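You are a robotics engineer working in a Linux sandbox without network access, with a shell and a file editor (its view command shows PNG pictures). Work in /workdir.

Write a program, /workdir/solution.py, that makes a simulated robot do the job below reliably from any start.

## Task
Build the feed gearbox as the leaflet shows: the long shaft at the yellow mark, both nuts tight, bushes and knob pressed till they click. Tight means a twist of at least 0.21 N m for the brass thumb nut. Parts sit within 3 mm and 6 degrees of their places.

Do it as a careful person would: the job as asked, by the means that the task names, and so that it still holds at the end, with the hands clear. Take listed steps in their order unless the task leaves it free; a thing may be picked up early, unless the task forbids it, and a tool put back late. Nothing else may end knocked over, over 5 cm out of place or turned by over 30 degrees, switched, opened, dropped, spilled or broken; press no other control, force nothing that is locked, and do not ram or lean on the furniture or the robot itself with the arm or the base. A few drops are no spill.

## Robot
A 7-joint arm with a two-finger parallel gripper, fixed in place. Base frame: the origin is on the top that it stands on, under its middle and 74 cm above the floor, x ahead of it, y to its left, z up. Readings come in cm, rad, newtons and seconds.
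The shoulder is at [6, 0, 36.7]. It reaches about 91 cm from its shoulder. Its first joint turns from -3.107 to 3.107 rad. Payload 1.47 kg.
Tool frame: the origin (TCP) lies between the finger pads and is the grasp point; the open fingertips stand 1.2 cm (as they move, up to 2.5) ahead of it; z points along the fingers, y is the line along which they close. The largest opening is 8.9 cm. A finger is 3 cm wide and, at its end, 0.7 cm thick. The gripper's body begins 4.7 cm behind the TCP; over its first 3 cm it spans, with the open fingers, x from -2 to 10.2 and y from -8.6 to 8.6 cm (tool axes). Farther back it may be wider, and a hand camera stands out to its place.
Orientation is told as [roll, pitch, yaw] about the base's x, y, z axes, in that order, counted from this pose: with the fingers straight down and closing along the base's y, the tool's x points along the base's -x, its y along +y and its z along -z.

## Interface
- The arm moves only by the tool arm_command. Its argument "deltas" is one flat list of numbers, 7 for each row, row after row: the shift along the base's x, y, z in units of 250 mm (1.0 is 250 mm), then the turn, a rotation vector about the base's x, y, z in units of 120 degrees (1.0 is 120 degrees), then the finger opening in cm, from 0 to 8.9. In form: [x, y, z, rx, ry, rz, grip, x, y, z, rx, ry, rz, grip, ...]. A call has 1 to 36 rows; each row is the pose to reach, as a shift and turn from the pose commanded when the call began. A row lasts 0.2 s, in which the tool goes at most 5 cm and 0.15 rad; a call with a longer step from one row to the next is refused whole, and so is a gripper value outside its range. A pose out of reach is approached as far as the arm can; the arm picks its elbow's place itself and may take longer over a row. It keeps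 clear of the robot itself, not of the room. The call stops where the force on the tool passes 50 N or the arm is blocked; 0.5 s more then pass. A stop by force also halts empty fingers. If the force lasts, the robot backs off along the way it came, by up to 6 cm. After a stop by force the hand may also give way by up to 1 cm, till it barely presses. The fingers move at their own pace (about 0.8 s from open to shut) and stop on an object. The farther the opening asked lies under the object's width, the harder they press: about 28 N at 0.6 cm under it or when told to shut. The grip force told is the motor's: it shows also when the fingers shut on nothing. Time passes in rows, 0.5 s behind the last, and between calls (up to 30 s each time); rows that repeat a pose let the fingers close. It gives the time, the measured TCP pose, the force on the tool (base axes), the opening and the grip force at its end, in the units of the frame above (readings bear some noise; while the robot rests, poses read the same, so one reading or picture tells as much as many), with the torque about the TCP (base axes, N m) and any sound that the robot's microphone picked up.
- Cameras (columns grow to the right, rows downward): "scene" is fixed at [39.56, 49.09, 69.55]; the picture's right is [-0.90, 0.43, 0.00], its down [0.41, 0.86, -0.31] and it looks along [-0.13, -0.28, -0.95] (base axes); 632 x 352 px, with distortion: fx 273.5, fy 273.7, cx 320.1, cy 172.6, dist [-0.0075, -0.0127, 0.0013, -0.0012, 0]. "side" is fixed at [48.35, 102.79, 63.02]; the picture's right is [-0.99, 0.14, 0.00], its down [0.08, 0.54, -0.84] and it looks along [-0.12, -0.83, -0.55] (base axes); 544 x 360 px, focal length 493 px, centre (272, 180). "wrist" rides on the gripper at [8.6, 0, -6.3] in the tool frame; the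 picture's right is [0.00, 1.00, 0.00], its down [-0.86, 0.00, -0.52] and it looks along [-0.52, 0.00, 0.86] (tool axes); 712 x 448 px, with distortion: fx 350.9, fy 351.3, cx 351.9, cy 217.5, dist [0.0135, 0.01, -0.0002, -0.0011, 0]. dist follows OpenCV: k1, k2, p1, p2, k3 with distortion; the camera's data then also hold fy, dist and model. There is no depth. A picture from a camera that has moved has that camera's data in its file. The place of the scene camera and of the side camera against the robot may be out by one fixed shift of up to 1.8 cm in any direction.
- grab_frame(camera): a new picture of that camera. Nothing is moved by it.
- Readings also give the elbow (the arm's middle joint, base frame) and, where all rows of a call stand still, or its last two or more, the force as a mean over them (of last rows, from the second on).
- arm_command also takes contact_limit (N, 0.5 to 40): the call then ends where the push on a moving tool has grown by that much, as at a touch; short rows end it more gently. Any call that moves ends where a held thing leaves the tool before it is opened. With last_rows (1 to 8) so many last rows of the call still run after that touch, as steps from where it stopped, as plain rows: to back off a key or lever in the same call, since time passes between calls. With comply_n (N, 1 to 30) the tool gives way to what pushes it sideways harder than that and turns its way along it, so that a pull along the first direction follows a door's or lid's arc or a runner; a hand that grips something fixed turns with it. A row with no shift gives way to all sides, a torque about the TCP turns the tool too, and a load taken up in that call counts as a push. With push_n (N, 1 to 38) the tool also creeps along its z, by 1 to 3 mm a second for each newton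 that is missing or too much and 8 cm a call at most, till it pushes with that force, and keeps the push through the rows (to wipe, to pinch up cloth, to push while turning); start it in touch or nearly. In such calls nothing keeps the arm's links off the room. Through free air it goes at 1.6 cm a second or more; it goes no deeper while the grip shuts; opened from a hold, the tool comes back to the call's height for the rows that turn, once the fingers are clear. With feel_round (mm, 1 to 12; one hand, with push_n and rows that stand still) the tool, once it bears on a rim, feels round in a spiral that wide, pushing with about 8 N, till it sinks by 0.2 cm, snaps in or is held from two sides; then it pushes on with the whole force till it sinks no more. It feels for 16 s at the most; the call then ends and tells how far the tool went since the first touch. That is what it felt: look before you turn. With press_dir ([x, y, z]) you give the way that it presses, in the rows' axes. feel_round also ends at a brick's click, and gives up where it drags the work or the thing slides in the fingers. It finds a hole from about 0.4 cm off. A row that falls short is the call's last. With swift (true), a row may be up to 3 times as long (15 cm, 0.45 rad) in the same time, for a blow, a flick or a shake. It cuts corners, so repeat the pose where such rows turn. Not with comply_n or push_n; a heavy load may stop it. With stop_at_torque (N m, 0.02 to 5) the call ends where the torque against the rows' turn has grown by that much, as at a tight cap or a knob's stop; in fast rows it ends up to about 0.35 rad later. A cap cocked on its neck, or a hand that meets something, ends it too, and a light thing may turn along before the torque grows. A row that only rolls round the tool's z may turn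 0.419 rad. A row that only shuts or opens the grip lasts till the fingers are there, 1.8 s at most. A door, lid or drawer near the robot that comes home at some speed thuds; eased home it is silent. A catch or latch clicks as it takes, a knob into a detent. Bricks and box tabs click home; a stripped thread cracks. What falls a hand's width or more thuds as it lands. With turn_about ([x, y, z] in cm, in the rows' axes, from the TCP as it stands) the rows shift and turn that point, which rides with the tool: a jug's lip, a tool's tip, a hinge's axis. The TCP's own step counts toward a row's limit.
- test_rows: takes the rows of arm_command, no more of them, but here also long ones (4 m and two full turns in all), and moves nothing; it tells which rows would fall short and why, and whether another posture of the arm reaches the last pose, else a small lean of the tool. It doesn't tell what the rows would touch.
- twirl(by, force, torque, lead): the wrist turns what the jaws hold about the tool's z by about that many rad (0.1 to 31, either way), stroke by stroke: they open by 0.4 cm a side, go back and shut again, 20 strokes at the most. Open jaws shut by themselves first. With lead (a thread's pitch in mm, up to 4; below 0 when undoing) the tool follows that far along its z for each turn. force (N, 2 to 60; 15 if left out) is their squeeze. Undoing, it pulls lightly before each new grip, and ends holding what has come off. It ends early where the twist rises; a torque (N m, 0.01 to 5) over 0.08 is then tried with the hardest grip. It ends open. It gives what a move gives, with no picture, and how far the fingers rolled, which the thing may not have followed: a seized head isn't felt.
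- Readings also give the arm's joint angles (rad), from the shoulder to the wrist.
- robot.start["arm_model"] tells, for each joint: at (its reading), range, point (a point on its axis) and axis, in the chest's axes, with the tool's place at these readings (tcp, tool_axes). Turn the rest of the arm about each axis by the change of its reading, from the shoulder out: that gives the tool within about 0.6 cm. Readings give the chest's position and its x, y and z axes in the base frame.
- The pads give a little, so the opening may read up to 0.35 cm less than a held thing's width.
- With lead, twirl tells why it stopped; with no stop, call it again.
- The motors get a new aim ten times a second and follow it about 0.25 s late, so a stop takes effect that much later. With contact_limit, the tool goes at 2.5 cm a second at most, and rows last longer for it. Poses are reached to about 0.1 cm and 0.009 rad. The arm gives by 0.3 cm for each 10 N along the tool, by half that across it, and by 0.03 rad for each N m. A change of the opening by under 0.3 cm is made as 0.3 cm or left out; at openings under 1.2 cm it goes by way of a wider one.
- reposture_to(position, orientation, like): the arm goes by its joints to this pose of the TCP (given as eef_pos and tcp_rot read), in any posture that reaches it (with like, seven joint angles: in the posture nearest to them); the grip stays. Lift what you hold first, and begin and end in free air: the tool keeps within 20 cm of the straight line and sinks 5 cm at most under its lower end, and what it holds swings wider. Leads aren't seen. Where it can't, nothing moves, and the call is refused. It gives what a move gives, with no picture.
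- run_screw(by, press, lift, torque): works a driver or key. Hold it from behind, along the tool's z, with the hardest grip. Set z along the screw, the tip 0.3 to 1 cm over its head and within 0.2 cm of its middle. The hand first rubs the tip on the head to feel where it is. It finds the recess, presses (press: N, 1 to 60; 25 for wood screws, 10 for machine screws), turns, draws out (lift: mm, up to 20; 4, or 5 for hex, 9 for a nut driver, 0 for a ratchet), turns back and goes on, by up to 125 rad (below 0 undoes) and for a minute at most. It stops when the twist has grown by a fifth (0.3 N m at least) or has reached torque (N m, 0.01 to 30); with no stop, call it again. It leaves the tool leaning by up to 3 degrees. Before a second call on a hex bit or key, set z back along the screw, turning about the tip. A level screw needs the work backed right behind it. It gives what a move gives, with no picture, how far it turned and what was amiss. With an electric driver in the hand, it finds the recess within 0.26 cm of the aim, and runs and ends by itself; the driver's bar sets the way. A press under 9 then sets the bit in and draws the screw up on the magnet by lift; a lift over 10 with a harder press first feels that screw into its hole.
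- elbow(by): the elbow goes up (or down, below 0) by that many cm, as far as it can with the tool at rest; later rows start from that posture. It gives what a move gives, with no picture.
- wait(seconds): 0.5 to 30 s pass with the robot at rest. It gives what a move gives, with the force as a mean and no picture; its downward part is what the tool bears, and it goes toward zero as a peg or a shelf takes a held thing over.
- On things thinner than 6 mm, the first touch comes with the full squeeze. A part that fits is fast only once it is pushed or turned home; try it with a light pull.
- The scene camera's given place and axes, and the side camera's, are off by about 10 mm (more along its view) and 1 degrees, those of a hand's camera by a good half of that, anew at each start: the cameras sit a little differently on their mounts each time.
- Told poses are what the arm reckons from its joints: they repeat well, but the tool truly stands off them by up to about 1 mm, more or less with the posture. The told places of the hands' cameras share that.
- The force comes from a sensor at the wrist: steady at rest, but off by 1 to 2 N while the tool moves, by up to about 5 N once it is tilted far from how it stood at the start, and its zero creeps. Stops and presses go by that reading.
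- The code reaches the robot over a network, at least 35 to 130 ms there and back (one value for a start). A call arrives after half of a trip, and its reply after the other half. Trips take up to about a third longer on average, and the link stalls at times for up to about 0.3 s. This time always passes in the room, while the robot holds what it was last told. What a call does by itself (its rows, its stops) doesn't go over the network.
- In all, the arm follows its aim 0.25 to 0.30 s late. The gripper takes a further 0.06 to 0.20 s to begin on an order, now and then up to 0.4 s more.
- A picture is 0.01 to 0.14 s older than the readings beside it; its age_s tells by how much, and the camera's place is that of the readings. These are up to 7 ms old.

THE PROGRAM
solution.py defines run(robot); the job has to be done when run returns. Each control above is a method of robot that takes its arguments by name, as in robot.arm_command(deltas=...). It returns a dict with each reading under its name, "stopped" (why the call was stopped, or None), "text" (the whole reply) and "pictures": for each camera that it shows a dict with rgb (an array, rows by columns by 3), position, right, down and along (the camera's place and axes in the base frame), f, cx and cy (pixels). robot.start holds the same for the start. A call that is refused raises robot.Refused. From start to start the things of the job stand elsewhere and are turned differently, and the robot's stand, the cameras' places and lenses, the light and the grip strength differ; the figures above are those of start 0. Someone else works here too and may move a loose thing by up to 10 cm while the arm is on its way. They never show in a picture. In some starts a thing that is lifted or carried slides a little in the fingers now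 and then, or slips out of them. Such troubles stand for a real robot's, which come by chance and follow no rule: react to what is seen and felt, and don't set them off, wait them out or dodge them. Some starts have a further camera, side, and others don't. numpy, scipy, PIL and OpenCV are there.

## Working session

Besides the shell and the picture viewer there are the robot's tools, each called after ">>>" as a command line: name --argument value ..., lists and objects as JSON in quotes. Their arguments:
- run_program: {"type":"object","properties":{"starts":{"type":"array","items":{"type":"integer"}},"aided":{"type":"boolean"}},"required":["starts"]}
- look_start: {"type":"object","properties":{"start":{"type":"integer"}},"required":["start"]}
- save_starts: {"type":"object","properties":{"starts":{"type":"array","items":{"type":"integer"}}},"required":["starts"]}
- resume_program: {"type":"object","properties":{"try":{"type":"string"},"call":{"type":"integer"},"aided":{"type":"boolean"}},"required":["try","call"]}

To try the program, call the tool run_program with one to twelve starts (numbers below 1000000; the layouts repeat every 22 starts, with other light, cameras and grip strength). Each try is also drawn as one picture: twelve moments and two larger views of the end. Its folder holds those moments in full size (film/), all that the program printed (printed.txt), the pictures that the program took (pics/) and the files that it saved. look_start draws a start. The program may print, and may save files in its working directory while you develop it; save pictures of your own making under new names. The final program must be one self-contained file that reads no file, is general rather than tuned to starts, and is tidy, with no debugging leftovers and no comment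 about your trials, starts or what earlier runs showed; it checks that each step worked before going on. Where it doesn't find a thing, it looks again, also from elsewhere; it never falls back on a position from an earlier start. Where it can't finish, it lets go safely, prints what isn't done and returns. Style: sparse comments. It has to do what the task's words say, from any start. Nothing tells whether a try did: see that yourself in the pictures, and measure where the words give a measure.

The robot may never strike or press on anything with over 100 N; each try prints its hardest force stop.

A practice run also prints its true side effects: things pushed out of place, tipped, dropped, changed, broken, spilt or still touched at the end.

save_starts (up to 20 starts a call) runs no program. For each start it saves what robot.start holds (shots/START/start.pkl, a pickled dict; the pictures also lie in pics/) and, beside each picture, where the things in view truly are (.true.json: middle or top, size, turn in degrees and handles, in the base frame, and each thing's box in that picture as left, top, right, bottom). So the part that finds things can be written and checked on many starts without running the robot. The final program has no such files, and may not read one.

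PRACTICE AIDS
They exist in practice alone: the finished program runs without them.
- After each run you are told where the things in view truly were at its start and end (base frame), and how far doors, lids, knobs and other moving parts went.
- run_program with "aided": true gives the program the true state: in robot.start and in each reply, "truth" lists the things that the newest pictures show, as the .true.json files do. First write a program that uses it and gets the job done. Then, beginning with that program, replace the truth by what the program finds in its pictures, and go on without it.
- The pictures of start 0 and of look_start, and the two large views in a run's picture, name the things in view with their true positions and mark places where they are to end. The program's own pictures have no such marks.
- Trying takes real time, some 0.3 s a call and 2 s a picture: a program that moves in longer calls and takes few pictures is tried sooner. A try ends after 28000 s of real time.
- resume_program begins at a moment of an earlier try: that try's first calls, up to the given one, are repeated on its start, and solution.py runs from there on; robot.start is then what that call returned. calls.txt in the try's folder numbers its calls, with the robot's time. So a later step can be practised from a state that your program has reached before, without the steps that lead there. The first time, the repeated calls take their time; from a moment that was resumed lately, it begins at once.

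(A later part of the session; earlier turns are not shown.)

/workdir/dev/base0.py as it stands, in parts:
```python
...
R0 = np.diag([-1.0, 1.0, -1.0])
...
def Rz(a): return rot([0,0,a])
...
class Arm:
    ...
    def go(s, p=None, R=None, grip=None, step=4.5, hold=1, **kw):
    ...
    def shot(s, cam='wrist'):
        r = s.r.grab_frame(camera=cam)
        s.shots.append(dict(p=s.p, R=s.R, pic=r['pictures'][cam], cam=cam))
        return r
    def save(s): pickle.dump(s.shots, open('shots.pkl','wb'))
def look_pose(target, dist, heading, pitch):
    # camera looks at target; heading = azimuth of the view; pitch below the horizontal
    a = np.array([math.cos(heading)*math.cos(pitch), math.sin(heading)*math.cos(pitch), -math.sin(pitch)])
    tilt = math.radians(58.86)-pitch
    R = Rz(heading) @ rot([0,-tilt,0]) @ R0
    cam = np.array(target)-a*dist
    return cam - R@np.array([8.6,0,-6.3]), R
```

```bash
cd /workdir && cat dev/base0.py > solution.py && cat >> solution.py <<'EOF'
def run(robot):
    a = Arm(robot)
    print(robot.start.keys())
    if 'truth' in robot.start: print(robot.start['truth'])
    BL,BR,TR,TL=map(np.array,([73.9,26.3,.5],[43,-1.5,.8],[53.1,-10.5,27.4],[83.6,16.2,26.9]))
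    def L(u,v): return (TL*(1-u)+TR*u)*(1-v)+(BL*(1-u)+BR*u)*v
    h=math.radians(-48)
    p,R=look_pose(L(.5,.55),32,h,math.radians(35)); a.go(p,R); print(a.last['text']); print(a.last.keys(), list(a.last.get('pictures',{}))); r=a.shot(); print(r.keys(), r['text'])
    for u,v in [(.25,.35),(.5,.35),(.75,.35),(.75,.65),(.5,.65),(.25,.65),(.25,.85),(.5,.85),(.8,.85)]:
        p,R=look_pose(L(u,v),19,h,math.radians(35)); a.go(p,R); a.shot()
    a.go([38,25,22],R); 
    a.go([38,23.6,15],R0); a.shot()
    a.go([38,23.6,11],Rz(math.radians(-45))@R0); a.shot()
    a.go([40,23.6,11],Rz(math.radians(45))@R0); a.shot()
    a.go([58,30,15],R0); a.shot()
    a.go([28,0,8],R0); a.shot()
    a.go([22,18,8],R0); a.shot()
    a.save()
EOF
```

```text
(no output)
```

>>> run_program --starts '[0]' --aided true

```text
start 0: the program ran to its end; ended at 33 s after 33 calls; force stops 0; side effects: none; picture: runs/002_start0/film.png
truly, at the start (base frame, cm): long gear shaft middle [62.2, 33.2, 5.1], turned -135.0 degrees; shaft washer middle [32.5, 3.5, 2.1], turned -135.0 degrees; short gear shaft middle [65.6, 36.6, 4.0], turned -135.0 degrees; shaft washer middle [28.6, -0.3, 2.1], turned -135.0 degrees; short gear shaft middle [58.8, 29.9, 4.0], turned -135.0 degrees; shaft washer middle [24.7, -4.2, 2.1], turned -135.0 degrees; small gear middle [26.5, 18.8, 0.8], turned -117.0 degrees; large gear middle [18.2, 5.5, 0.8], turned -172.0 degrees; small gear middle [48.3, 35.8, 0.8], turned 136.0 degrees; large gear middle [37.9, 7.8, 0.8], turned -36.0 degrees; gear spacer middle [44.4, 19.3, 0.8], turned -43.0 degrees; gear spacer middle [54.4, 17.6, 0.8], turned 134.0 degrees; gear bridge middle [32.4, 33.4, 0.5], turned -162.0 degrees; flanged bush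 middle [68.9, 46.2, 1.2], turned 105.0 degrees; flanged bush middle [57.7, 38.2, 1.2], turned -163.0 degrees; flanged bush middle [48.9, 23.5, 1.2], turned 72.0 degrees
truly, at the end (base frame, cm): long gear shaft middle [62.2, 33.2, 5.1], turned -135.0 degrees; shaft washer middle [32.5, 3.5, 2.1], turned -135.0 degrees; short gear shaft middle [65.6, 36.6, 4.0], turned -135.0 degrees; shaft washer middle [28.6, -0.3, 2.1], turned -135.0 degrees; short gear shaft middle [58.8, 29.9, 4.0], turned -135.0 degrees; shaft washer middle [24.7, -4.2, 2.1], turned -135.0 degrees; small gear middle [26.5, 18.8, 0.8], turned -117.0 degrees; large gear middle [18.2, 5.5, 0.8], turned -172.0 degrees; small gear middle [48.3, 35.8, 0.8], turned 136.0 degrees; large gear middle [37.9, 7.8, 0.8], turned -36.0 degrees; gear spacer middle [44.4, 19.3, 0.8], turned -43.0 degrees; gear spacer middle [54.4, 17.6, 0.8], turned 134.0 degrees; gear bridge middle [32.4, 33.4, 0.5], turned -162.0 degrees; flanged bush middle [68.9, 46.2, 1.2], turned 105.0 degrees; flanged bush middle [57.7, 38.2, 1.2], turned -163.0 degrees; flanged bush middle [48.9, 23.5, 1.2], turned 72.0 degrees
d bush', 'centre': [48.9, 23.5, 1.2], 'size': [2.4, 2.4, 2.3], 'yaw': 72.0, 'tilt': 0, 'foot_top_z': [0.0, 2.3]}]
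go [52.33 19.84 28.65] -> [52.35, 19.8, 28.62] [-0.005, -0.417, -0.833] F [-0.2, 0.2, 0.3] 8.87 None
clock: 3.0
eef_pos: [52.35, 19.8, 28.62]
tcp_rot: [-0.005, -0.417, -0.833]
force: [-0.2, 0.2, 0.3]
wrist_torque: [-0.02, -0.01, -0.02]
gripper_width: 8.87
grip_force: 0.0
joint angles: [0.745, 0.115, -0.195, 2.08, -0.49, 0.932, -1.463]
elbow: [12.91, 5.0, 65.19]
joints allow a turn about the tool's z of: [4.538, -1.571]
chest position: [0.0, -0.0, 36.69]
chest axes: [[1.0, 0.0, 0.0], [0.0, 1.0, 0.0], [0.0, 0.0, 1.0]]
dict_keys(['stopped', 'text', 'clock', 'eef_pos', 'tcp_rot', 'force', 'wrist_torque', 'gripper_width', 'grip_force', 'joint angles', 'elbow', "joints allow a turn about the tool's z of", 'chest position', 'chest axes', 'truth', 'pictures']) []
dict_keys(['stopped', 'text', 'taken', 'truth', 'pictures']) taken
go [69.1  16.79 26.38] -> [69.08, 16.8, 26.37] [0.005, -0.417, -0.84] F [0.1, 0.3, 0.2] 8.87 None
go [61.44 10.02 26.49] -> [61.4, 10.05, 26.51] [-0.002, -0.416, -0.838] F [0.0, 0.1, 0.3] 8.87 None
go [53.78  3.25 26.6 ] -> [53.81, 3.23, 26.63] [0.004, -0.417, -0.84] F [0.1, 0.5, 0.1] 8.87 None
go [50.78  6.03 18.63] -> [50.81, 6.09, 18.61] [0.002, -0.417, -0.838] F [-0.1, 0.5, 0.7] 8.87 None
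go [58.47 12.89 18.54] -> [58.43, 12.86, 18.51] [-0.002, -0.414, -0.838] F [0.0, 0.3, 0.1] 8.87 None
go [66.16 19.74 18.45] -> [66.22, 19.76, 18.49] [-0.002, -0.414, -0.838] F [-0.1, 0.4, 0.5] 8.87 None
go [64.2  21.7  13.16] -> [64.18, 21.65, 13.14] [0.0, -0.421, -0.838] F [0.1, 0.3, 0.3] 8.87 None
go [56.49 14.8  13.24] -> [56.46, 14.77, 13.25] [0.0, -0.414, -0.836] F [0.1, 0.2, 0.6] 8.87 None
go [47.24  6.5  13.34] -> [47.19, 6.55, 13.29] [-0.002, -0.414, -0.836] F [0.2, 0.2, 0.2] 8.87 None
go [38. 25. 22.] -> [38.04, 24.99, 22.07] [0.001, -0.422, -0.838] F [-0.2, -0.1, 0.6] 8.87 None
go [38.  23.6 15. ] -> [38.01, 23.6, 14.97] [-0.002, 0.002, -0.005] F [0.2, -0.1, -0.2] 8.87 None
go [38.  23.6 11. ] -> [38.07, 23.64, 11.01] [0.004, 0.0, -0.784] F [0.2, 0.0, 0.0] 8.87 None
go [40.  23.6 11. ] -> [39.97, 23.6, 11.01] [-0.003, 0.0, 0.789] F [0.1, 0.0, -0.2] 8.87 None
go [58. 30. 15.] -> [57.97, 29.91, 15.02] [-0.004, -0.002, 0.002] F [-0.1, -0.2, 0.1] 8.87 None
go [28.  0.  8.] -> [27.99, 0.07, 8.01] [0.003, 0.002, -0.005] F [0.1, 0.2, 0.0] 8.87 None
go [22. 18.  8.] -> [22.0, 18.02, 7.96] [0.005, -0.004, 0.0] F [0.5, 0.0, 0.1] 8.87 None
```

```bash
cd /workdir; ls -R runs/002_start0 | head -80; cat runs/002_start0/calls.txt | head; head -c 3000 runs/002_start0/printed.txt
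```

```text
runs/002_start0:
calls.txt
film
film.png
pics
printed.txt
shots.pkl
solution.py

runs/002_start0/film:
00_0s.png
01_6s.png
02_6s.png
03_12s.png
04_12s.png
05_18s.png
06_18s.png
07_26s.png
08_26s.png
09_31s.png
10_31s.png
11_33s.png

runs/002_start0/pics:
000_scene.json
000_scene.png
000_side.json
000_side.png
000_wrist.json
000_wrist.png
002_wrist.json
002_wrist.png
004_wrist.json
004_wrist.png
007_wrist.json
007_wrist.png
009_wrist.json
009_wrist.png
011_wrist.json
011_wrist.png
013_wrist.json
013_wrist.png
016_wrist.json
016_wrist.png
018_wrist.json
018_wrist.png
020_wrist.json
020_wrist.png
022_wrist.json
022_wrist.png
026_wrist.json
026_wrist.png
028_wrist.json
028_wrist.png
031_wrist.json
031_wrist.png
033_wrist.json
033_wrist.png
036_wrist.json
036_wrist.png
038_wrist.json
038_wrist.png
1 3.0 s arm_command
2 3.1 s grab_frame
3 4.7 s arm_command
4 4.8 s grab_frame
5 6.2 s arm_command
6 6.2 s grab_frame
7 7.7 s arm_command
8 7.7 s grab_frame
9 8.9 s arm_command
10 8.9 s grab_frame
dict_keys(['stopped', 'text', 'clock', 'eef_pos', 'tcp_rot', 'force', 'wrist_torque', 'gripper_width', 'grip_force', 'joint angles', 'elbow', 'chest position', 'chest axes', 'truth', 'pictures', 'arm_model'])
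[{'name': 'long gear shaft', 'centre': [62.2, 33.2, 5.1], 'size': [1.1, 1.3, 9.0], 'yaw': -135.0, 'tilt': 0, 'foot_top_z': [0.6, 9.6]}, {'name': 'shaft washer', 'centre': [32.5, 3.5, 2.1], 'size': [2.4, 2.4, 0.4], 'yaw': -135.0, 'tilt': 0, 'foot_top_z': [1.9, 2.3]}, {'name': 'short gear shaft', 'centre': [65.6, 36.6, 4.0], 'size': [1.1, 1.3, 6.9], 'yaw': -135.0, 'tilt': 0, 'foot_top_z': [0.6, 7.5]}, {'name': 'shaft washer', 'centre': [28.6, -0.3, 2.1], 'size': [2.4, 2.4, 0.4], 'yaw': -135.0, 'tilt': 0, 'foot_top_z': [1.9, 2.3]}, {'name': 'short gear shaft', 'centre': [58.8, 29.9, 4.0], 'size': [1.1, 1.3, 6.9], 'yaw': -135.0, 'tilt': 0, 'foot_top_z': [0.6, 7.5]}, {'name': 'shaft washer', 'centre': [24.7, -4.2, 2.1], 'size': [2.4, 2.4, 0.4], 'yaw': -135.0, 'tilt': 0, 'foot_top_z': [1.9, 2.3]}, {'name': 'small gear', 'centre': [26.5, 18.8, 0.8], 'size': [3.4, 3.4, 1.6], 'yaw': -117.0, 'tilt': 0, 'foot_top_z': [0.0, 1.6]}, {'name': 'large gear', 'centre': [18.2, 5.5, 0.8], 'size': [5.4, 5.4, 1.6], 'yaw': -172.0, 'tilt': 0, 'foot_top_z': [0.0, 1.6]}, {'name': 'small gear', 'centre': [48.3, 35.8, 0.8], 'size': [3.4, 3.4, 1.6], 'yaw': 136.0, 'tilt': 0, 'foot_top_z': [0.0, 1.6]}, {'name': 'large gear', 'centre': [37.9, 7.8, 0.8], 'size': [5.4, 5.4, 1.6], 'yaw': -36.0, 'tilt': 0, 'foot_top_z': [0.0, 1.6]}, {'name': 'gear spacer', 'centre': [44.4, 19.3, 0.8], 'size': [2.0, 2.0, 1.6], 'yaw': -43.0, 'tilt': 0, 'foot_top_z': [0.0, 1.6]}, {'name': 'gear spacer', 'centre': [54.4, 17.6, 0.8], 'size': [2.0, 2.0, 1.6], 'yaw': 134.0, 'tilt': 0, 'foot_top_z': [0.0, 1.6]}, {'name': 'gear bridge', 'centre': [32.4, 33.4, 0.5], 'size': [20.0, 3.0, 1.0], 'yaw': -162.0, 'tilt': 0, 'foot_top_z': [0.0, 1.0]}, {'name': 'flanged bush', 'centre': [68.9, 46.2, 1.2], 'size': [2.4, 2.4, 2.3], 'yaw': 105.0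, 'tilt': 0, 'foot_top_z': [0.0, 2.3]}, {'name': 'flanged bush', 'centre': [57.7, 38.2, 1.2], 'size': [2.4, 2.4, 2.3], 'yaw': -163.0, 'tilt': 0, 'foot_top_z': [0.0, 2.3]}, {'name': 'flanged bush', 'centre': [48.9, 23.5, 1.2], 'size': [2.4, 2.4, 2.3], 'yaw': 72.0, 'tilt': 0, 'foot_top_z': [0.0, 2.3]}]
go [52.33 19.84 28.65] -> [52.35, 19.8, 28.62] [-0.005, -0.417, -0.833] F [-0.2, 0.2, 0.3] 8.87 None
clock: 3.0
eef_pos: [52.35, 19.8, 28.62]
tcp_rot: [-0.005, -0.417, -0.833]
force: [-0.2, 0.2, 0.3]
wrist_torque: [-0.02, -0.01, -0.02]
gripper_width: 8.87
grip_force: 0.0
joint angles: [0.745, 0.115, -0.195, 2.08, -0.49, 0.932, -1.463]
elbow: [12.91, 5.0, 65.19]
joints allow a turn about the tool's z of: [4.538, -1.571]
chest position: [0.0, -0.0, 36.69]
chest axes: [[1.0, 0.0, 0.0], [0.0, 1.0, 0.0], [0.0, 0.0, 1.0]]
dict_keys(['stopped', 'text', 'clock', 'eef_pos', 'tcp_rot', 'force', 'wrist_torque', 'gripper_width', 'grip_force', 'joint angles', 'elbow', "joints allow a turn ab
```

```bash
cd /workdir; cat > dev/mont.py <<'EOF'
import sys,cv2,numpy as np
# usage: mont.py out cols scale [crop=x0,y0,x1,y1] files...
out,cols,sc=sys.argv[1],int(sys.argv[2]),float(sys.argv[3]); fs=sys.argv[4:]
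crop=None
if fs[0].startswith('crop='): crop=list(map(int,fs[0][5:].split(','))); fs=fs[1:]
ims=[]
for f in fs:
    im=cv2.imread(f)
    if crop: im=im[crop[1]:crop[3],crop[0]:crop[2]]
    im=cv2.resize(im,None,fx=sc,fy=sc,interpolation=cv2.INTER_CUBIC if sc>1 else cv2.INTER_AREA)
    cv2.putText(im,f.split('/')[-1][:-4],(3,14),0,0.5,(0,255,255),1)
    ims.append(im)
h=max(i.shape[0] for i in ims); w=max(i.shape[1] for i in ims)
ims=[np.pad(i,((0,h-i.shape[0]),(0,w-i.shape[1]),(0,0))) for i in ims]
while len(ims)%cols: ims.append(ims[0]*0)
cv2.imwrite(out,np.vstack([np.hstack(ims[j:j+cols]) for j in range(0,len(ims),cols)]))
EOF
P=runs/002_start0/pics; python3 dev/mont.py v/a.png 1 2.2 $P/002_wrist.png;  python3 dev/mont.py v/b.png 2 2 crop=150,50,562,350 $P/004_wrist.png $P/009_wrist.png $P/016_wrist.png $P/011_wrist.png
```

```text
(no output)
```

View /workdir/v/a.png

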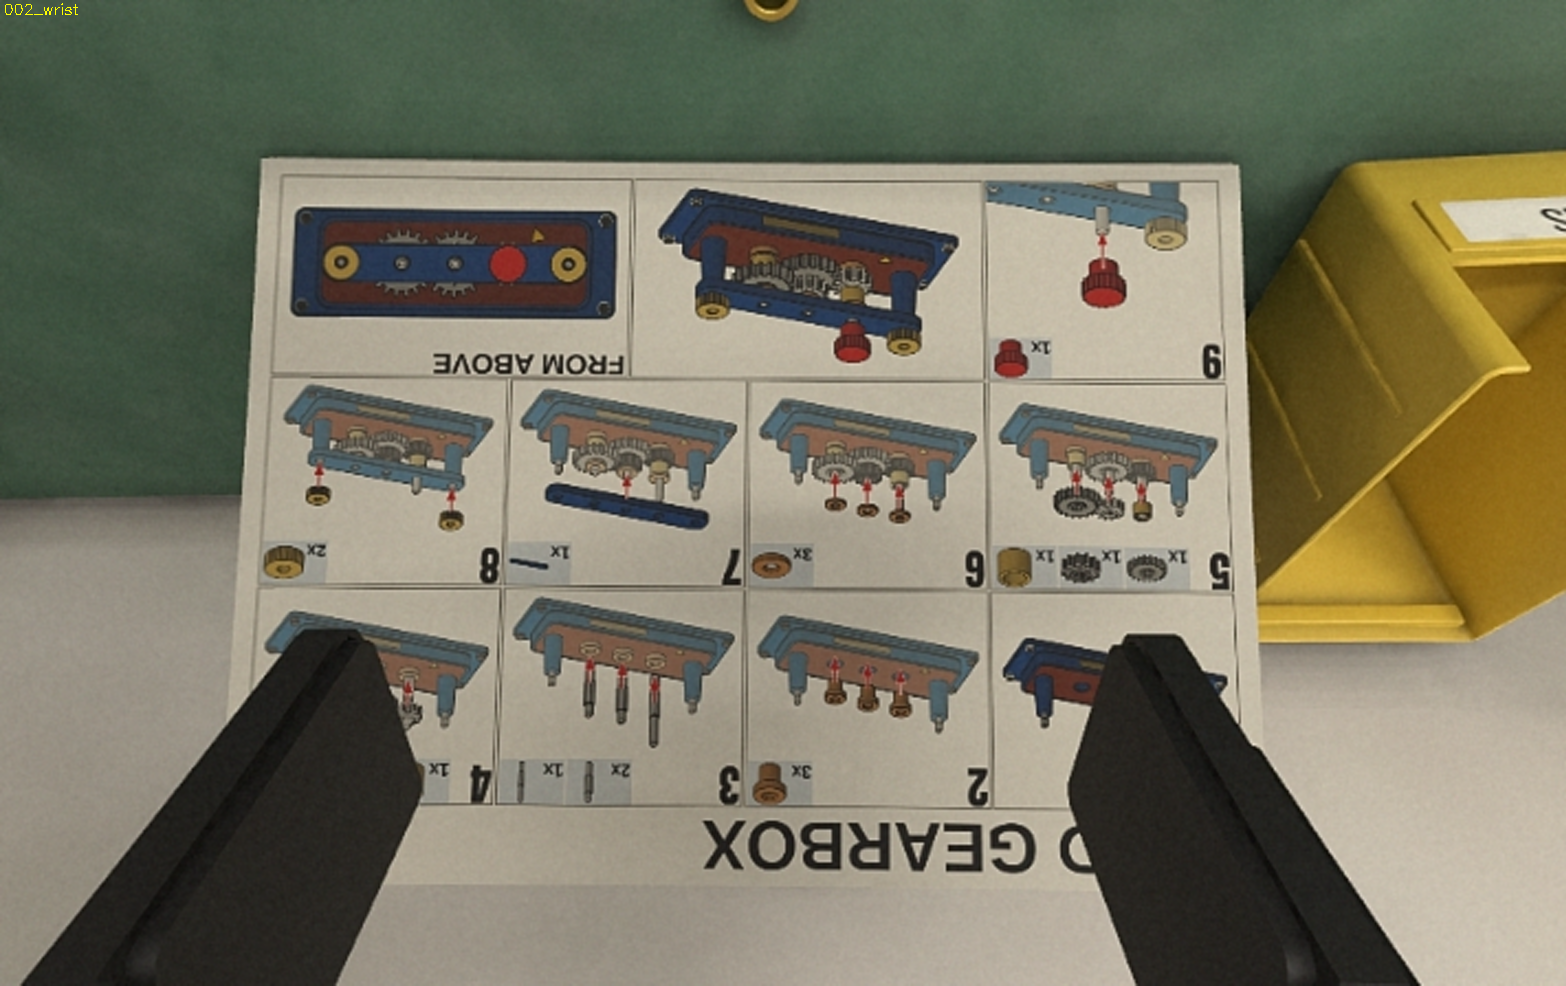

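View /workdir/v/b.png

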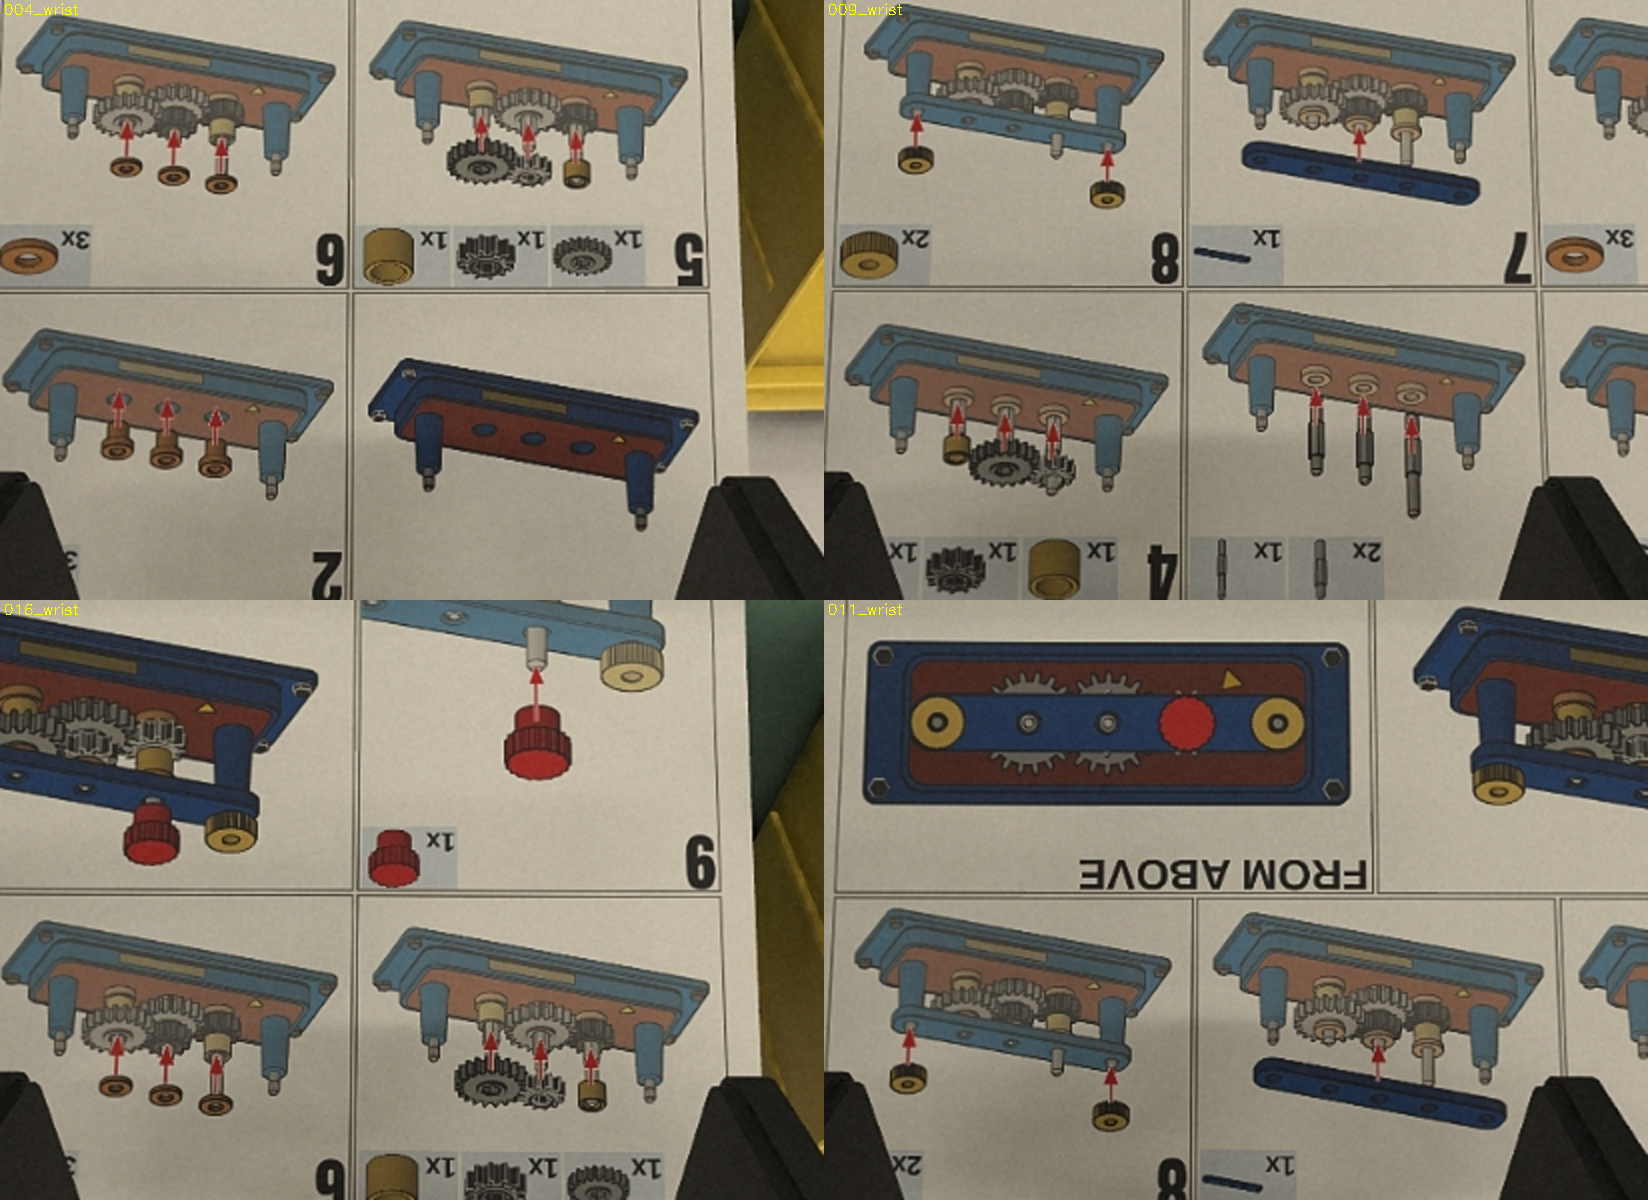

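```bash
cd /workdir; P=runs/002_start0/pics; python3 dev/mont.py v/a.png 2 1.15 $P/026_wrist.png $P/028_wrist.png $P/031_wrist.png $P/033_wrist.png $P/036_wrist.png $P/038_wrist.png
```

```text
(no output)
```

View /workdir/v/a.png

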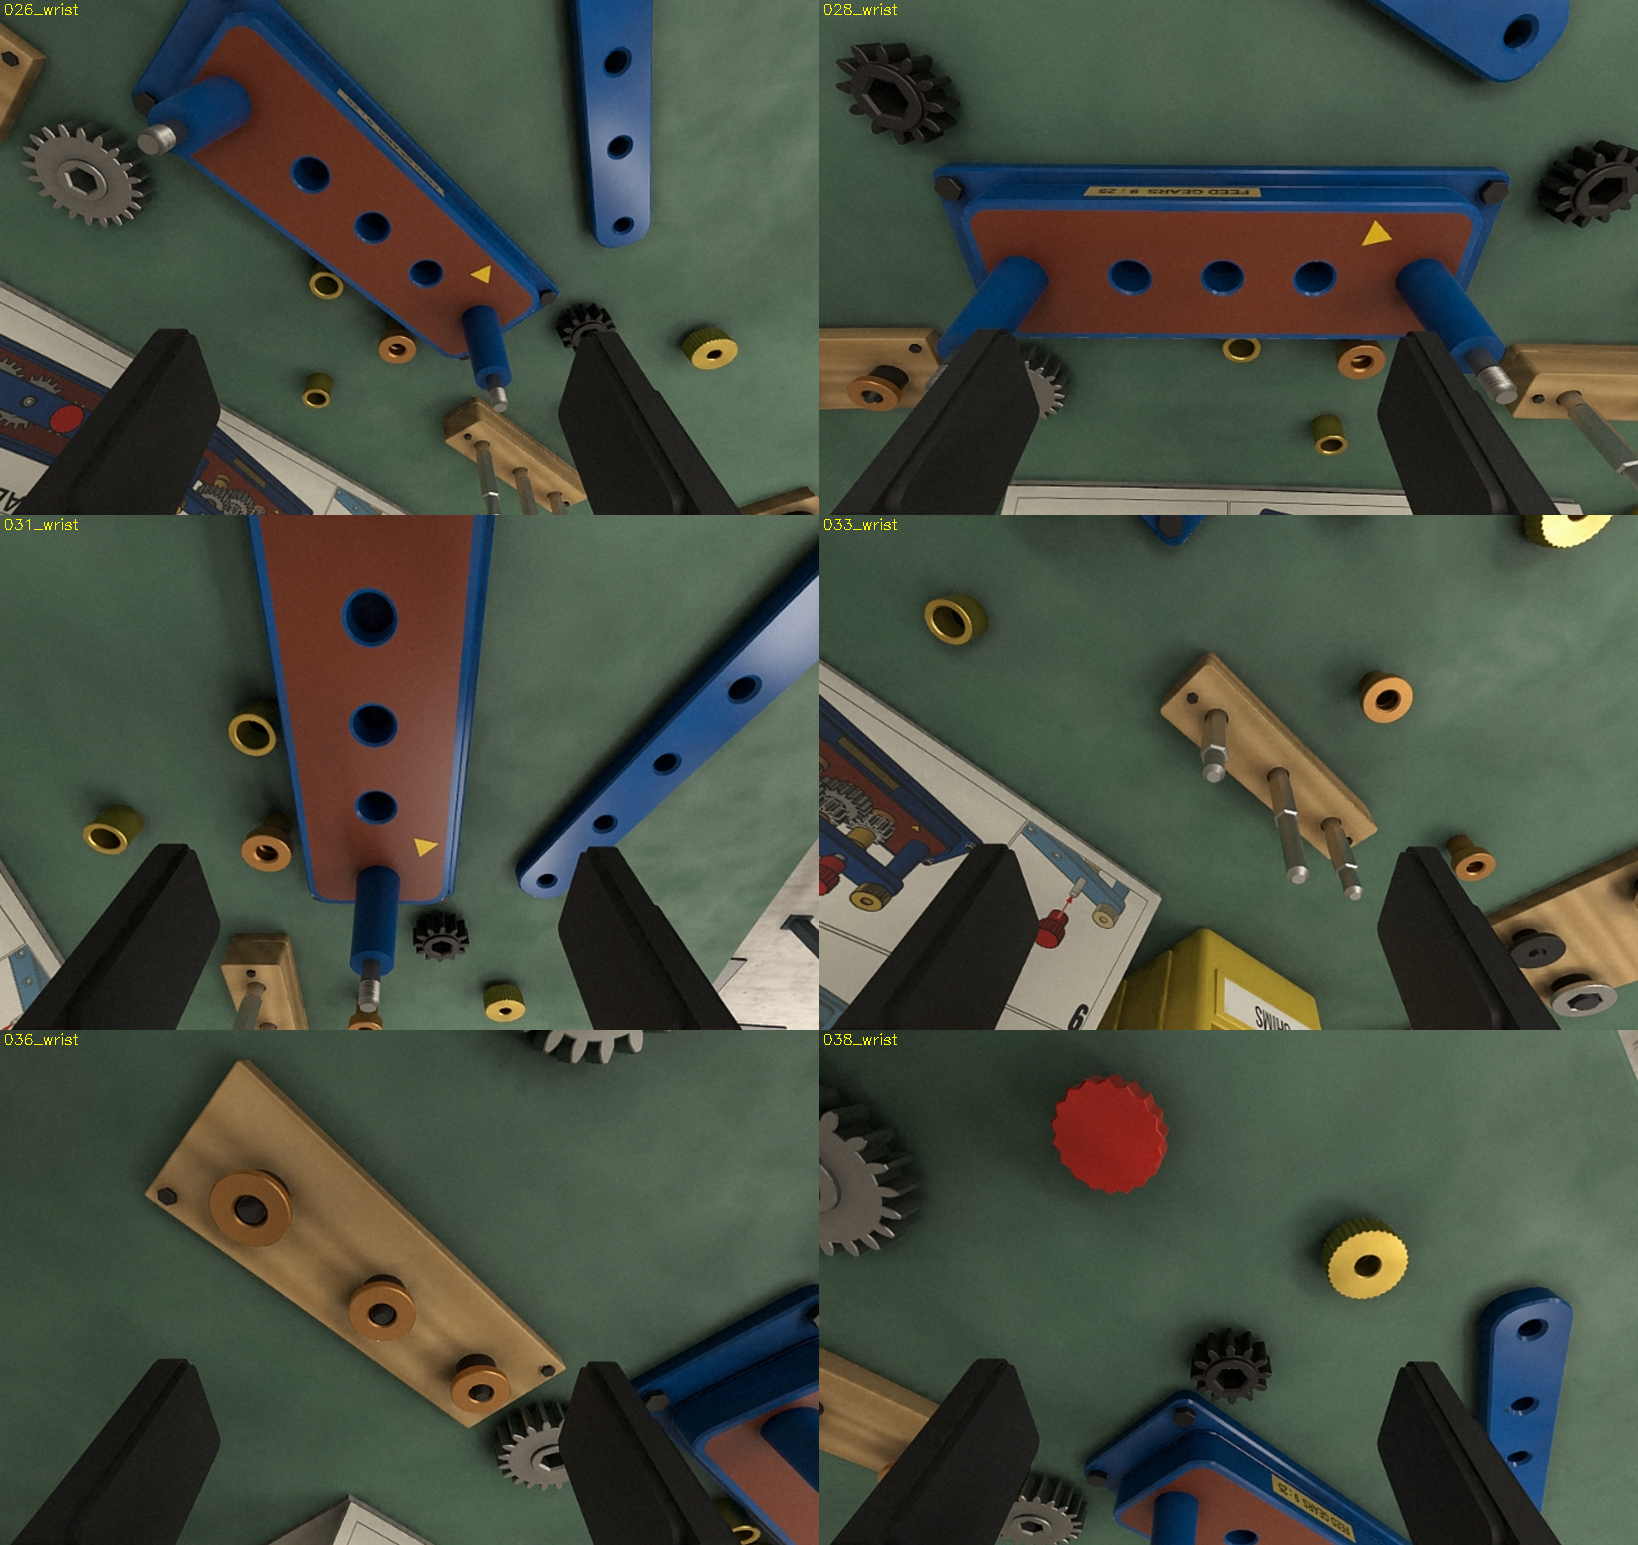

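```bash
cd /workdir && cat dev/base0.py > solution.py && cat >> solution.py <<'EOF'
def run(robot):
    a = Arm(robot)
    d=math.radians
    H=np.array([40.1,23.6,3.2])
    for h,pit,dist in [(-45,59,22),(-45,80,24),(-45,35,24),(0,59,24),(45,59,24),(45,85,26),(90,59,24),(135,59,22),(135,35,24),(135,80,22)]:
        p,R=look_pose(H,dist,d(h),d(pit)); a.go(p,R); a.shot()
    a.go([45,35,20],R0)
    for t,h,pit,dist in [([62.2,33.2,5],-45,25,17),([62.2,33.2,5],-45,59,17),([57.7,38.2,1.2],-45,30,14),([68.9,46.2,1.2],20,30,15),([48.3,35.8,.8],45,30,16),([48.3,35.8,.8],45,75,16),([32.4,33.4,.5],100,75,18),([22,18,1],135,35,17),([37.9,7.8,.8],-90,80,18),([28.6,-.3,2],-45,35,16)]:
        p,R=look_pose(t,dist,d(h),d(pit)); a.go(p+[0,0,10],R);a.go(p,R); a.shot(); a.go(p+[0,0,10],R)
    a.go([45,45,15],R0)
    for w in [8.9,6,3,1.5,0]:
        a.go([45,45,3.3],R0,grip=w,hold=6); a.shot()
        a.go([45,45,0.5],R0,contact_limit=3,step=0.2); print(a.last['text'])
        a.go([45,45,3.3],R0)
    a.save()
EOF
```

```text
(no output)
```

>>> run_program --starts '[0]'

```text
start 0: the program crashed; ended at 67 s after 65 calls; force stops 0; side effects: none; picture: runs/003_start0/film.png
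truly, at the start (base frame, cm): long gear shaft middle [62.2, 33.2, 5.1], turned -135.0 degrees; shaft washer middle [32.5, 3.5, 2.1], turned -135.0 degrees; short gear shaft middle [65.6, 36.6, 4.0], turned -135.0 degrees; shaft washer middle [28.6, -0.3, 2.1], turned -135.0 degrees; short gear shaft middle [58.8, 29.9, 4.0], turned -135.0 degrees; shaft washer middle [24.7, -4.2, 2.1], turned -135.0 degrees; small gear middle [26.5, 18.8, 0.8], turned -117.0 degrees; large gear middle [18.2, 5.5, 0.8], turned -172.0 degrees; small gear middle [48.3, 35.8, 0.8], turned 136.0 degrees; large gear middle [37.9, 7.8, 0.8], turned -36.0 degrees; gear spacer middle [44.4, 19.3, 0.8], turned -43.0 degrees; gear spacer middle [54.4, 17.6, 0.8], turned 134.0 degrees; gear bridge middle [32.4, 33.4, 0.5], turned -162.0 degrees; flanged bush middle [68.9, 46.2, 1.2], turned 105.0 degrees; flanged bush middle [57.7, 38.2, 1.2], turned -163.0 degrees; flanged bush middle [48.9, 23.5, 1.2], turned 72.0 degrees
truly, at the end (base frame, cm): long gear shaft middle [62.2, 33.2, 5.1], turned -135.0 degrees; shaft washer middle [32.5, 3.5, 2.1], turned -135.0 degrees; short gear shaft middle [65.6, 36.6, 4.0], turned -135.0 degrees; shaft washer middle [28.6, -0.3, 2.1], turned -135.0 degrees; short gear shaft middle [58.8, 29.9, 4.0], turned -135.0 degrees; shaft washer middle [24.7, -4.2, 2.1], turned -135.0 degrees; small gear middle [26.5, 18.8, 0.8], turned -117.0 degrees; large gear middle [18.2, 5.5, 0.8], turned -172.0 degrees; small gear middle [48.3, 35.8, 0.8], turned 136.0 degrees; large gear middle [37.9, 7.8, 0.8], turned -36.0 degrees; gear spacer middle [44.4, 19.3, 0.8], turned -43.0 degrees; gear spacer middle [54.4, 17.6, 0.8], turned 134.0 degrees; gear bridge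 middle [32.4, 33.4, 0.5], turned -162.0 degrees; flanged bush middle [68.9, 46.2, 1.2], turned 105.0 degrees; flanged bush middle [57.7, 38.2, 1.2], turned -163.0 degrees; flanged bush middle [48.9, 23.5, 1.2], turned 72.0 degrees
one
go [49.97 37.47 17.81] -> [49.7, 37.18, 17.85] [0.002, 0.221, 0.785] F [-0.1, 0.3, 0.2] 8.87 None
go [49.97 37.47  7.81] -> [49.86, 37.01, 16.95] [-0.002, 0.232, 0.775] F [-0.1, 0.1, 0.4] 8.87 None
go [49.97 37.47 17.81] -> [49.87, 37.01, 16.96] [-0.002, 0.231, 0.775] F [-0.1, 0.2, 0.4] 8.87 None
go [32.08 35.22 19.44] -> [32.04, 35.21, 19.45] [0.005, 0.281, 1.747] F [0.1, 0.4, 0.2] 8.87 None
go [32.08 35.22  9.44] -> [32.06, 35.23, 9.4] [-0.005, 0.283, 1.742] F [0.4, 0.5, 0.5] 8.87 None
go [32.08 35.22 19.44] -> [32.14, 35.23, 19.45] [0.002, 0.276, 1.745] F [-0.1, 0.2, 0.3] 8.87 None
go [24.48 15.52 18.47] -> [31.21, 32.9, 19.33] [0.024, 0.188, 1.824] F [-0.1, 0.1, 0.1] 8.87 None
go [24.48 15.52  8.47] -> [31.25, 32.89, 19.33] [0.025, 0.195, 1.824] F [0.0, 0.0, 0.2] 8.87 None
go [24.48 15.52 18.47] -> [31.16, 32.68, 19.21] [0.025, 0.195, 1.824] F [0.0, 0.2, 0.4] 8.87 None
go [37.9   5.18 19.55] -> [31.16, 32.68, 19.22] [0.025, 0.195, 1.824] F [0.0, 0.2, 0.4] 8.87 None
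go [37.9   5.18  9.55] -> [31.16, 32.68, 19.22] [0.025, 0.195, 1.824] F [0.0, 0.3, 0.3] 8.87 None
go [37.9   5.18 19.55] -> [31.16, 32.68, 19.22] [0.025, 0.195, 1.824] F [0.0, 0.2, 0.4] 8.87 None
go [26.7   1.6  18.89] -> [26.86, 1.68, 19.0] [-0.002, -0.415, -0.791] F [0.0, 0.5, 0.3] 8.87 None
go [26.7   1.6   8.89] -> [26.86, 1.67, 19.0] [-0.002, -0.415, -0.789] F [0.1, 0.5, 0.4] 8.87 None
go [26.7   1.6  18.89] -> [26.79, 1.7, 18.99] [0.0, -0.415, -0.789] F [0.2, 0.5, 0.2] 8.87 None
go [45. 45. 15.] -> [44.77, 44.38, 14.95] [-0.004, -0.007, -0.005] F [0.3, 0.1, 0.3] 8.87 None
go [45.  45.   3.3] -> [44.9, 44.41, 11.01] [0.003, -0.002, -0.006] F [0.0, 0.0, -0.1] 8.87 None
Traceback (most recent call last):
  File "solution.py", line 52, in run
    a.go([45,45,0.5],R0,contact_limit=3,step=0.2); print(a.last['text'])
    ~~~~^^^^^^^^^^^^^^^^^^^^^^^^^^^^^^^^^^^^^^^^^
  File "solution.py", line 25, in go
    s.last = s.r.arm_command(deltas=[float(x) for x in rows], **kw)
             ~~~~~~~~~~~~~~~^^^^^^^^^^^^^^^^^^^^^^^^^^^^^^^^^^^^^^^
Refused: deltas must be a list of 7 to 252 entries
```

```bash
cd /workdir; cat runs/003_start0/printed.txt | cut -c1-200 | head -60; cat runs/003_start0/calls.txt | tr '\n' ';'
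```

```text
go [38.16 25.54 15.74] -> [38.18, 25.49, 15.76] [0.003, 0.002, -0.78] F [0.0, -0.3, -0.3] 8.87 None
go [41.22 22.48 17.86] -> [41.25, 22.51, 17.81] [-0.007, 0.367, -0.789] F [0.4, -0.4, -0.4] 8.87 None
go [33.56 30.14 14.68] -> [33.51, 30.13, 14.65] [0.002, -0.416, -0.785] F [0.0, 0.2, 0.5] 8.87 None
go [36.32 23.6  17.45] -> [36.31, 23.64, 17.55] [0.004, 0.002, -0.002] F [0.3, 0.1, 0.0] 8.87 None
go [37.43 20.93 17.45] -> [37.44, 20.91, 17.44] [-0.003, 0.002, 0.787] F [0.0, 0.1, 0.0] 8.87 None
go [41.99 25.49 19.66] -> [42.03, 25.53, 19.63] [0.004, 0.459, 0.787] F [0.0, 0.3, 0.2] 8.87 None
go [40.1  19.82 17.45] -> [40.48, 20.86, 17.9] [0.03, 0.082, 1.417] F [0.0, -0.4, -0.1] 8.87 None
go [42.04 21.66 15.74] -> [40.45, 20.77, 17.79] [0.03, 0.089, 1.417] F [-0.1, -0.1, -0.1] 8.87 None
go [46.64 17.06 14.68] -> [40.45, 20.75, 17.78] [0.028, 0.091, 1.417] F [-0.1, -0.2, -0.2] 8.87 None
go [38.74 24.96 15.89] -> [40.45, 20.75, 17.78] [0.028, 0.091, 1.417] F [-0.1, -0.2, -0.1] 8.87 None
go [45. 35. 20.] -> [45.03, 35.03, 19.97] [-0.003, -0.002, 0.005] F [0.2, -0.1, 0.0] 8.87 None
go [58.84 36.56 21.74] -> [56.03, 36.24, 21.31] [-0.044, -0.469, -0.609] F [0.2, 0.2, 0.6] 8.87 None
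go [58.84 36.56 11.74] -> [56.16, 36.15, 21.01] [-0.031, -0.478, -0.621] F [-0.2, 0.3, 0.7] 8.87 None
go [58.84 36.56 21.74] -> [56.34, 36.04, 21.1] [-0.031, -0.476, -0.63] F [-0.4, 0.2, 0.3] 8.87 None
go [62.08 33.32 23.25] -> [62.08, 33.26, 23.12] [0.0, 0.002, -0.789] F [0.0, 0.0, -0.1] 8.87 None
go [62.08 33.32 13.25] -> [62.03, 33.36, 13.31] [-0.002, 0.0, -0.778] F [0.0, -0.1, 0.0] 8.87 None
go [62.08 33.32 23.25] -> [62.1, 33.36, 23.31] [-0.002, 0.002, -0.787] F [-0.3, -0.4, -0.2] 8.87 None
go [56.6  39.3  16.83] -> [59.33, 36.21, 20.12] [0.002, -0.244, -0.787] F [0.0, 0.2, 0.2] 8.87 None
go [56.6  39.3   6.83] -> [59.31, 36.19, 19.71] [0.005, -0.251, -0.789] F [-0.1, 0.2, 0.4] 8.87 None
go [56.6  39.3  16.83] -> [59.21, 36.24, 19.68] [0.007, -0.26, -0.789] F [0.3, 0.0, 0.3] 8.87 None
go [66.63 45.37 17.33] -> [59.52, 36.43, 19.56] [0.01, -0.269, -0.756] F [-0.2, 0.4, 0.2] 8.87 None
go [66.63 45.37  7.33] -> [60.02, 36.87, 18.76] [0.021, -0.274, -0.696] F [0.4, 0.2, -0.2] 8.87 None
go [66.63 45.37 17.33] -> [60.49, 37.17, 18.78] [0.027, -0.292, -0.635] F [0.1, -0.1, 0.1] 8.87 None
go [45.98 33.48 17.43] -> [45.99, 33.56, 17.34] [0.002, -0.504, 0.782] F [0.3, -0.3, -0.5] 8.87 None
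go [45.98 33.48  7.43] -> [46.02, 33.38, 7.48] [0.002, -0.501, 0.789] F [0.5, -0.3, 0.0] 8.87 None
go [45.98 33.48 17.43] -> [45.97, 33.49, 17.47] [-0.002, -0.506, 0.785] F [0.5, -0.2, 0.0] 8.87 None
go [49.97 37.47 17.81] -> [49.7, 37.18, 17.85] [0.002, 0.221, 0.785] F [-0.1, 0.3, 0.2] 8.87 None
go [49.97 37.47  7.81] -> [49.86, 37.01, 16.95] [-0.002, 0.232, 0.775] F [-0.1, 0.1, 0.4] 8.87 None
go [49.97 37.47 17.81] -> [49.87, 37.01, 16.96] [-0.002, 0.231, 0.775] F [-0.1, 0.2, 0.4] 8.87 None
go [32.08 35.22 19.44] -> [32.04, 35.21, 19.45] [0.005, 0.281, 1.747] F [0.1, 0.4, 0.2] 8.87 None
go [32.08 35.22  9.44] -> [32.06, 35.23, 9.4] [-0.005, 0.283, 1.742] F [0.4, 0.5, 0.5] 8.87 None
go [32.08 35.22 19.44] -> [32.14, 35.23, 19.45] [0.002, 0.276, 1.745] F [-0.1, 0.2, 0.3] 8.87 None
go [24.48 15.52 18.47] -> [31.21, 32.9, 19.33] [0.024, 0.188, 1.824] F [-0.1, 0.1, 0.1] 8.87 None
go [24.48 15.52  8.47] -> [31.25, 32.89, 19.33] [0.025, 0.195, 1.824] F [0.0, 0.0, 0.2] 8.87 None
go [24.48 15.52 18.47] -> [31.16, 32.68, 19.21] [0.025, 0.195, 1.824] F [0.0, 0.2, 0.4] 8.87 None
go [37.9   5.18 19.55] -> [31.16, 32.68, 19.22] [0.025, 0.195, 1.824] F [0.0, 0.2, 0.4] 8.87 None
go [37.9   5.18  9.55] -> [31.16, 32.68, 19.22] [0.025, 0.195, 1.824] F [0.0, 0.3, 0.3] 8.87 None
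go [37.9   5.18 19.55] -> [31.16, 32.68, 19.22] [0.025, 0.195, 1.824] F [0.0, 0.2, 0.4] 8.87 None
go [26.7   1.6  18.89] -> [26.86, 1.68, 19.0] [-0.002, -0.415, -0.791] F [0.0, 0.5, 0.3] 8.87 None
go [26.7   1.6   8.89] -> [26.86, 1.67, 19.0] [-0.002, -0.415, -0.789] F [0.1, 0.5, 0.4] 8.87 None
go [26.7   1.6  18.89] -> [26.79, 1.7, 18.99] [0.0, -0.415, -0.789] F [0.2, 0.5, 0.2] 8.87 None
go [45. 45. 15.] -> [44.77, 44.38, 14.95] [-0.004, -0.007, -0.005] F [0.3, 0.1, 0.3] 8.87 None
go [45.  45.   3.3] -> [44.9, 44.41, 11.01] [0.003, -0.002, -0.006] F [0.0, 0.0, -0.1] 8.87 None
Traceback (most recent call last):
  File "solution.py", line 52, in run
    a.go([45,45,0.5],R0,contact_limit=3,step=0.2); print(a.last['text'])
    ~~~~^^^^^^^^^^^^^^^^^^^^^^^^^^^^^^^^^^^^^^^^^
  File "solution.py", line 25, in go
    s.last = s.r.arm_command(deltas=[float(x) for x in rows], **kw)
             ~~~~~~~~~~~~~~~^^^^^^^^^^^^^^^^^^^^^^^^^^^^^^^^^^^^^^^
Refused: deltas must be a list of 7 to 252 entries
1 2.6 s arm_command;2 2.7 s grab_frame;3 4.1 s arm_command;4 4.1 s grab_frame;5 6.2 s arm_command;6 6.2 s grab_frame;7 8.4 s arm_command;8 8.5 s grab_frame;9 12.3 s arm_command;10 12.3 s grab_frame;11 14.0 s arm_command;12 14.0 s grab_frame;13 15.9 s arm_command;14 15.9 s grab_frame;15 16.8 s arm_command;16 16.8 s grab_frame;17 17.6 s arm_command;18 17.6 s grab_frame;19 18.5 s arm_command;20 18.5 s grab_frame;21 21.6 s arm_command;22 23.4 s arm_command;23 24.2 s arm_command;24 24.2 s grab_frame;25 25.1 s arm_command;26 26.6 s arm_command;27 28.2 s arm_command;28 28.2 s grab_frame;29 29.7 s arm_command;30 30.9 s arm_command;31 31.7 s arm_command;32 31.7 s grab_frame;33 32.6 s arm_command;34 33.4 s arm_command;35 34.2 s arm_command;36 34.2 s grab_frame;37 35.0 s arm_command;38 38.1 s arm_command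;39 39.5 s arm_command;40 39.5 s grab_frame;41 40.9 s arm_command;42 42.7 s arm_command;43 43.5 s arm_command;44 43.6 s grab_frame;45 44.4 s arm_command;46 46.6 s arm_command;47 48.0 s arm_command;48 48.1 s grab_frame;49 49.5 s arm_command;50 50.4 s arm_command;51 51.2 s arm_command;52 51.2 s grab_frame;53 52.0 s arm_command;54 52.9 s arm_command;55 53.8 s arm_command;56 53.8 s grab_frame;57 54.6 s arm_command;58 59.4 s arm_command;59 60.2 s arm_command;60 60.2 s grab_frame;61 61.4 s arm_command;62 65.0 s arm_command;63 66.9 s arm_command;64 66.9 s grab_frame;
```

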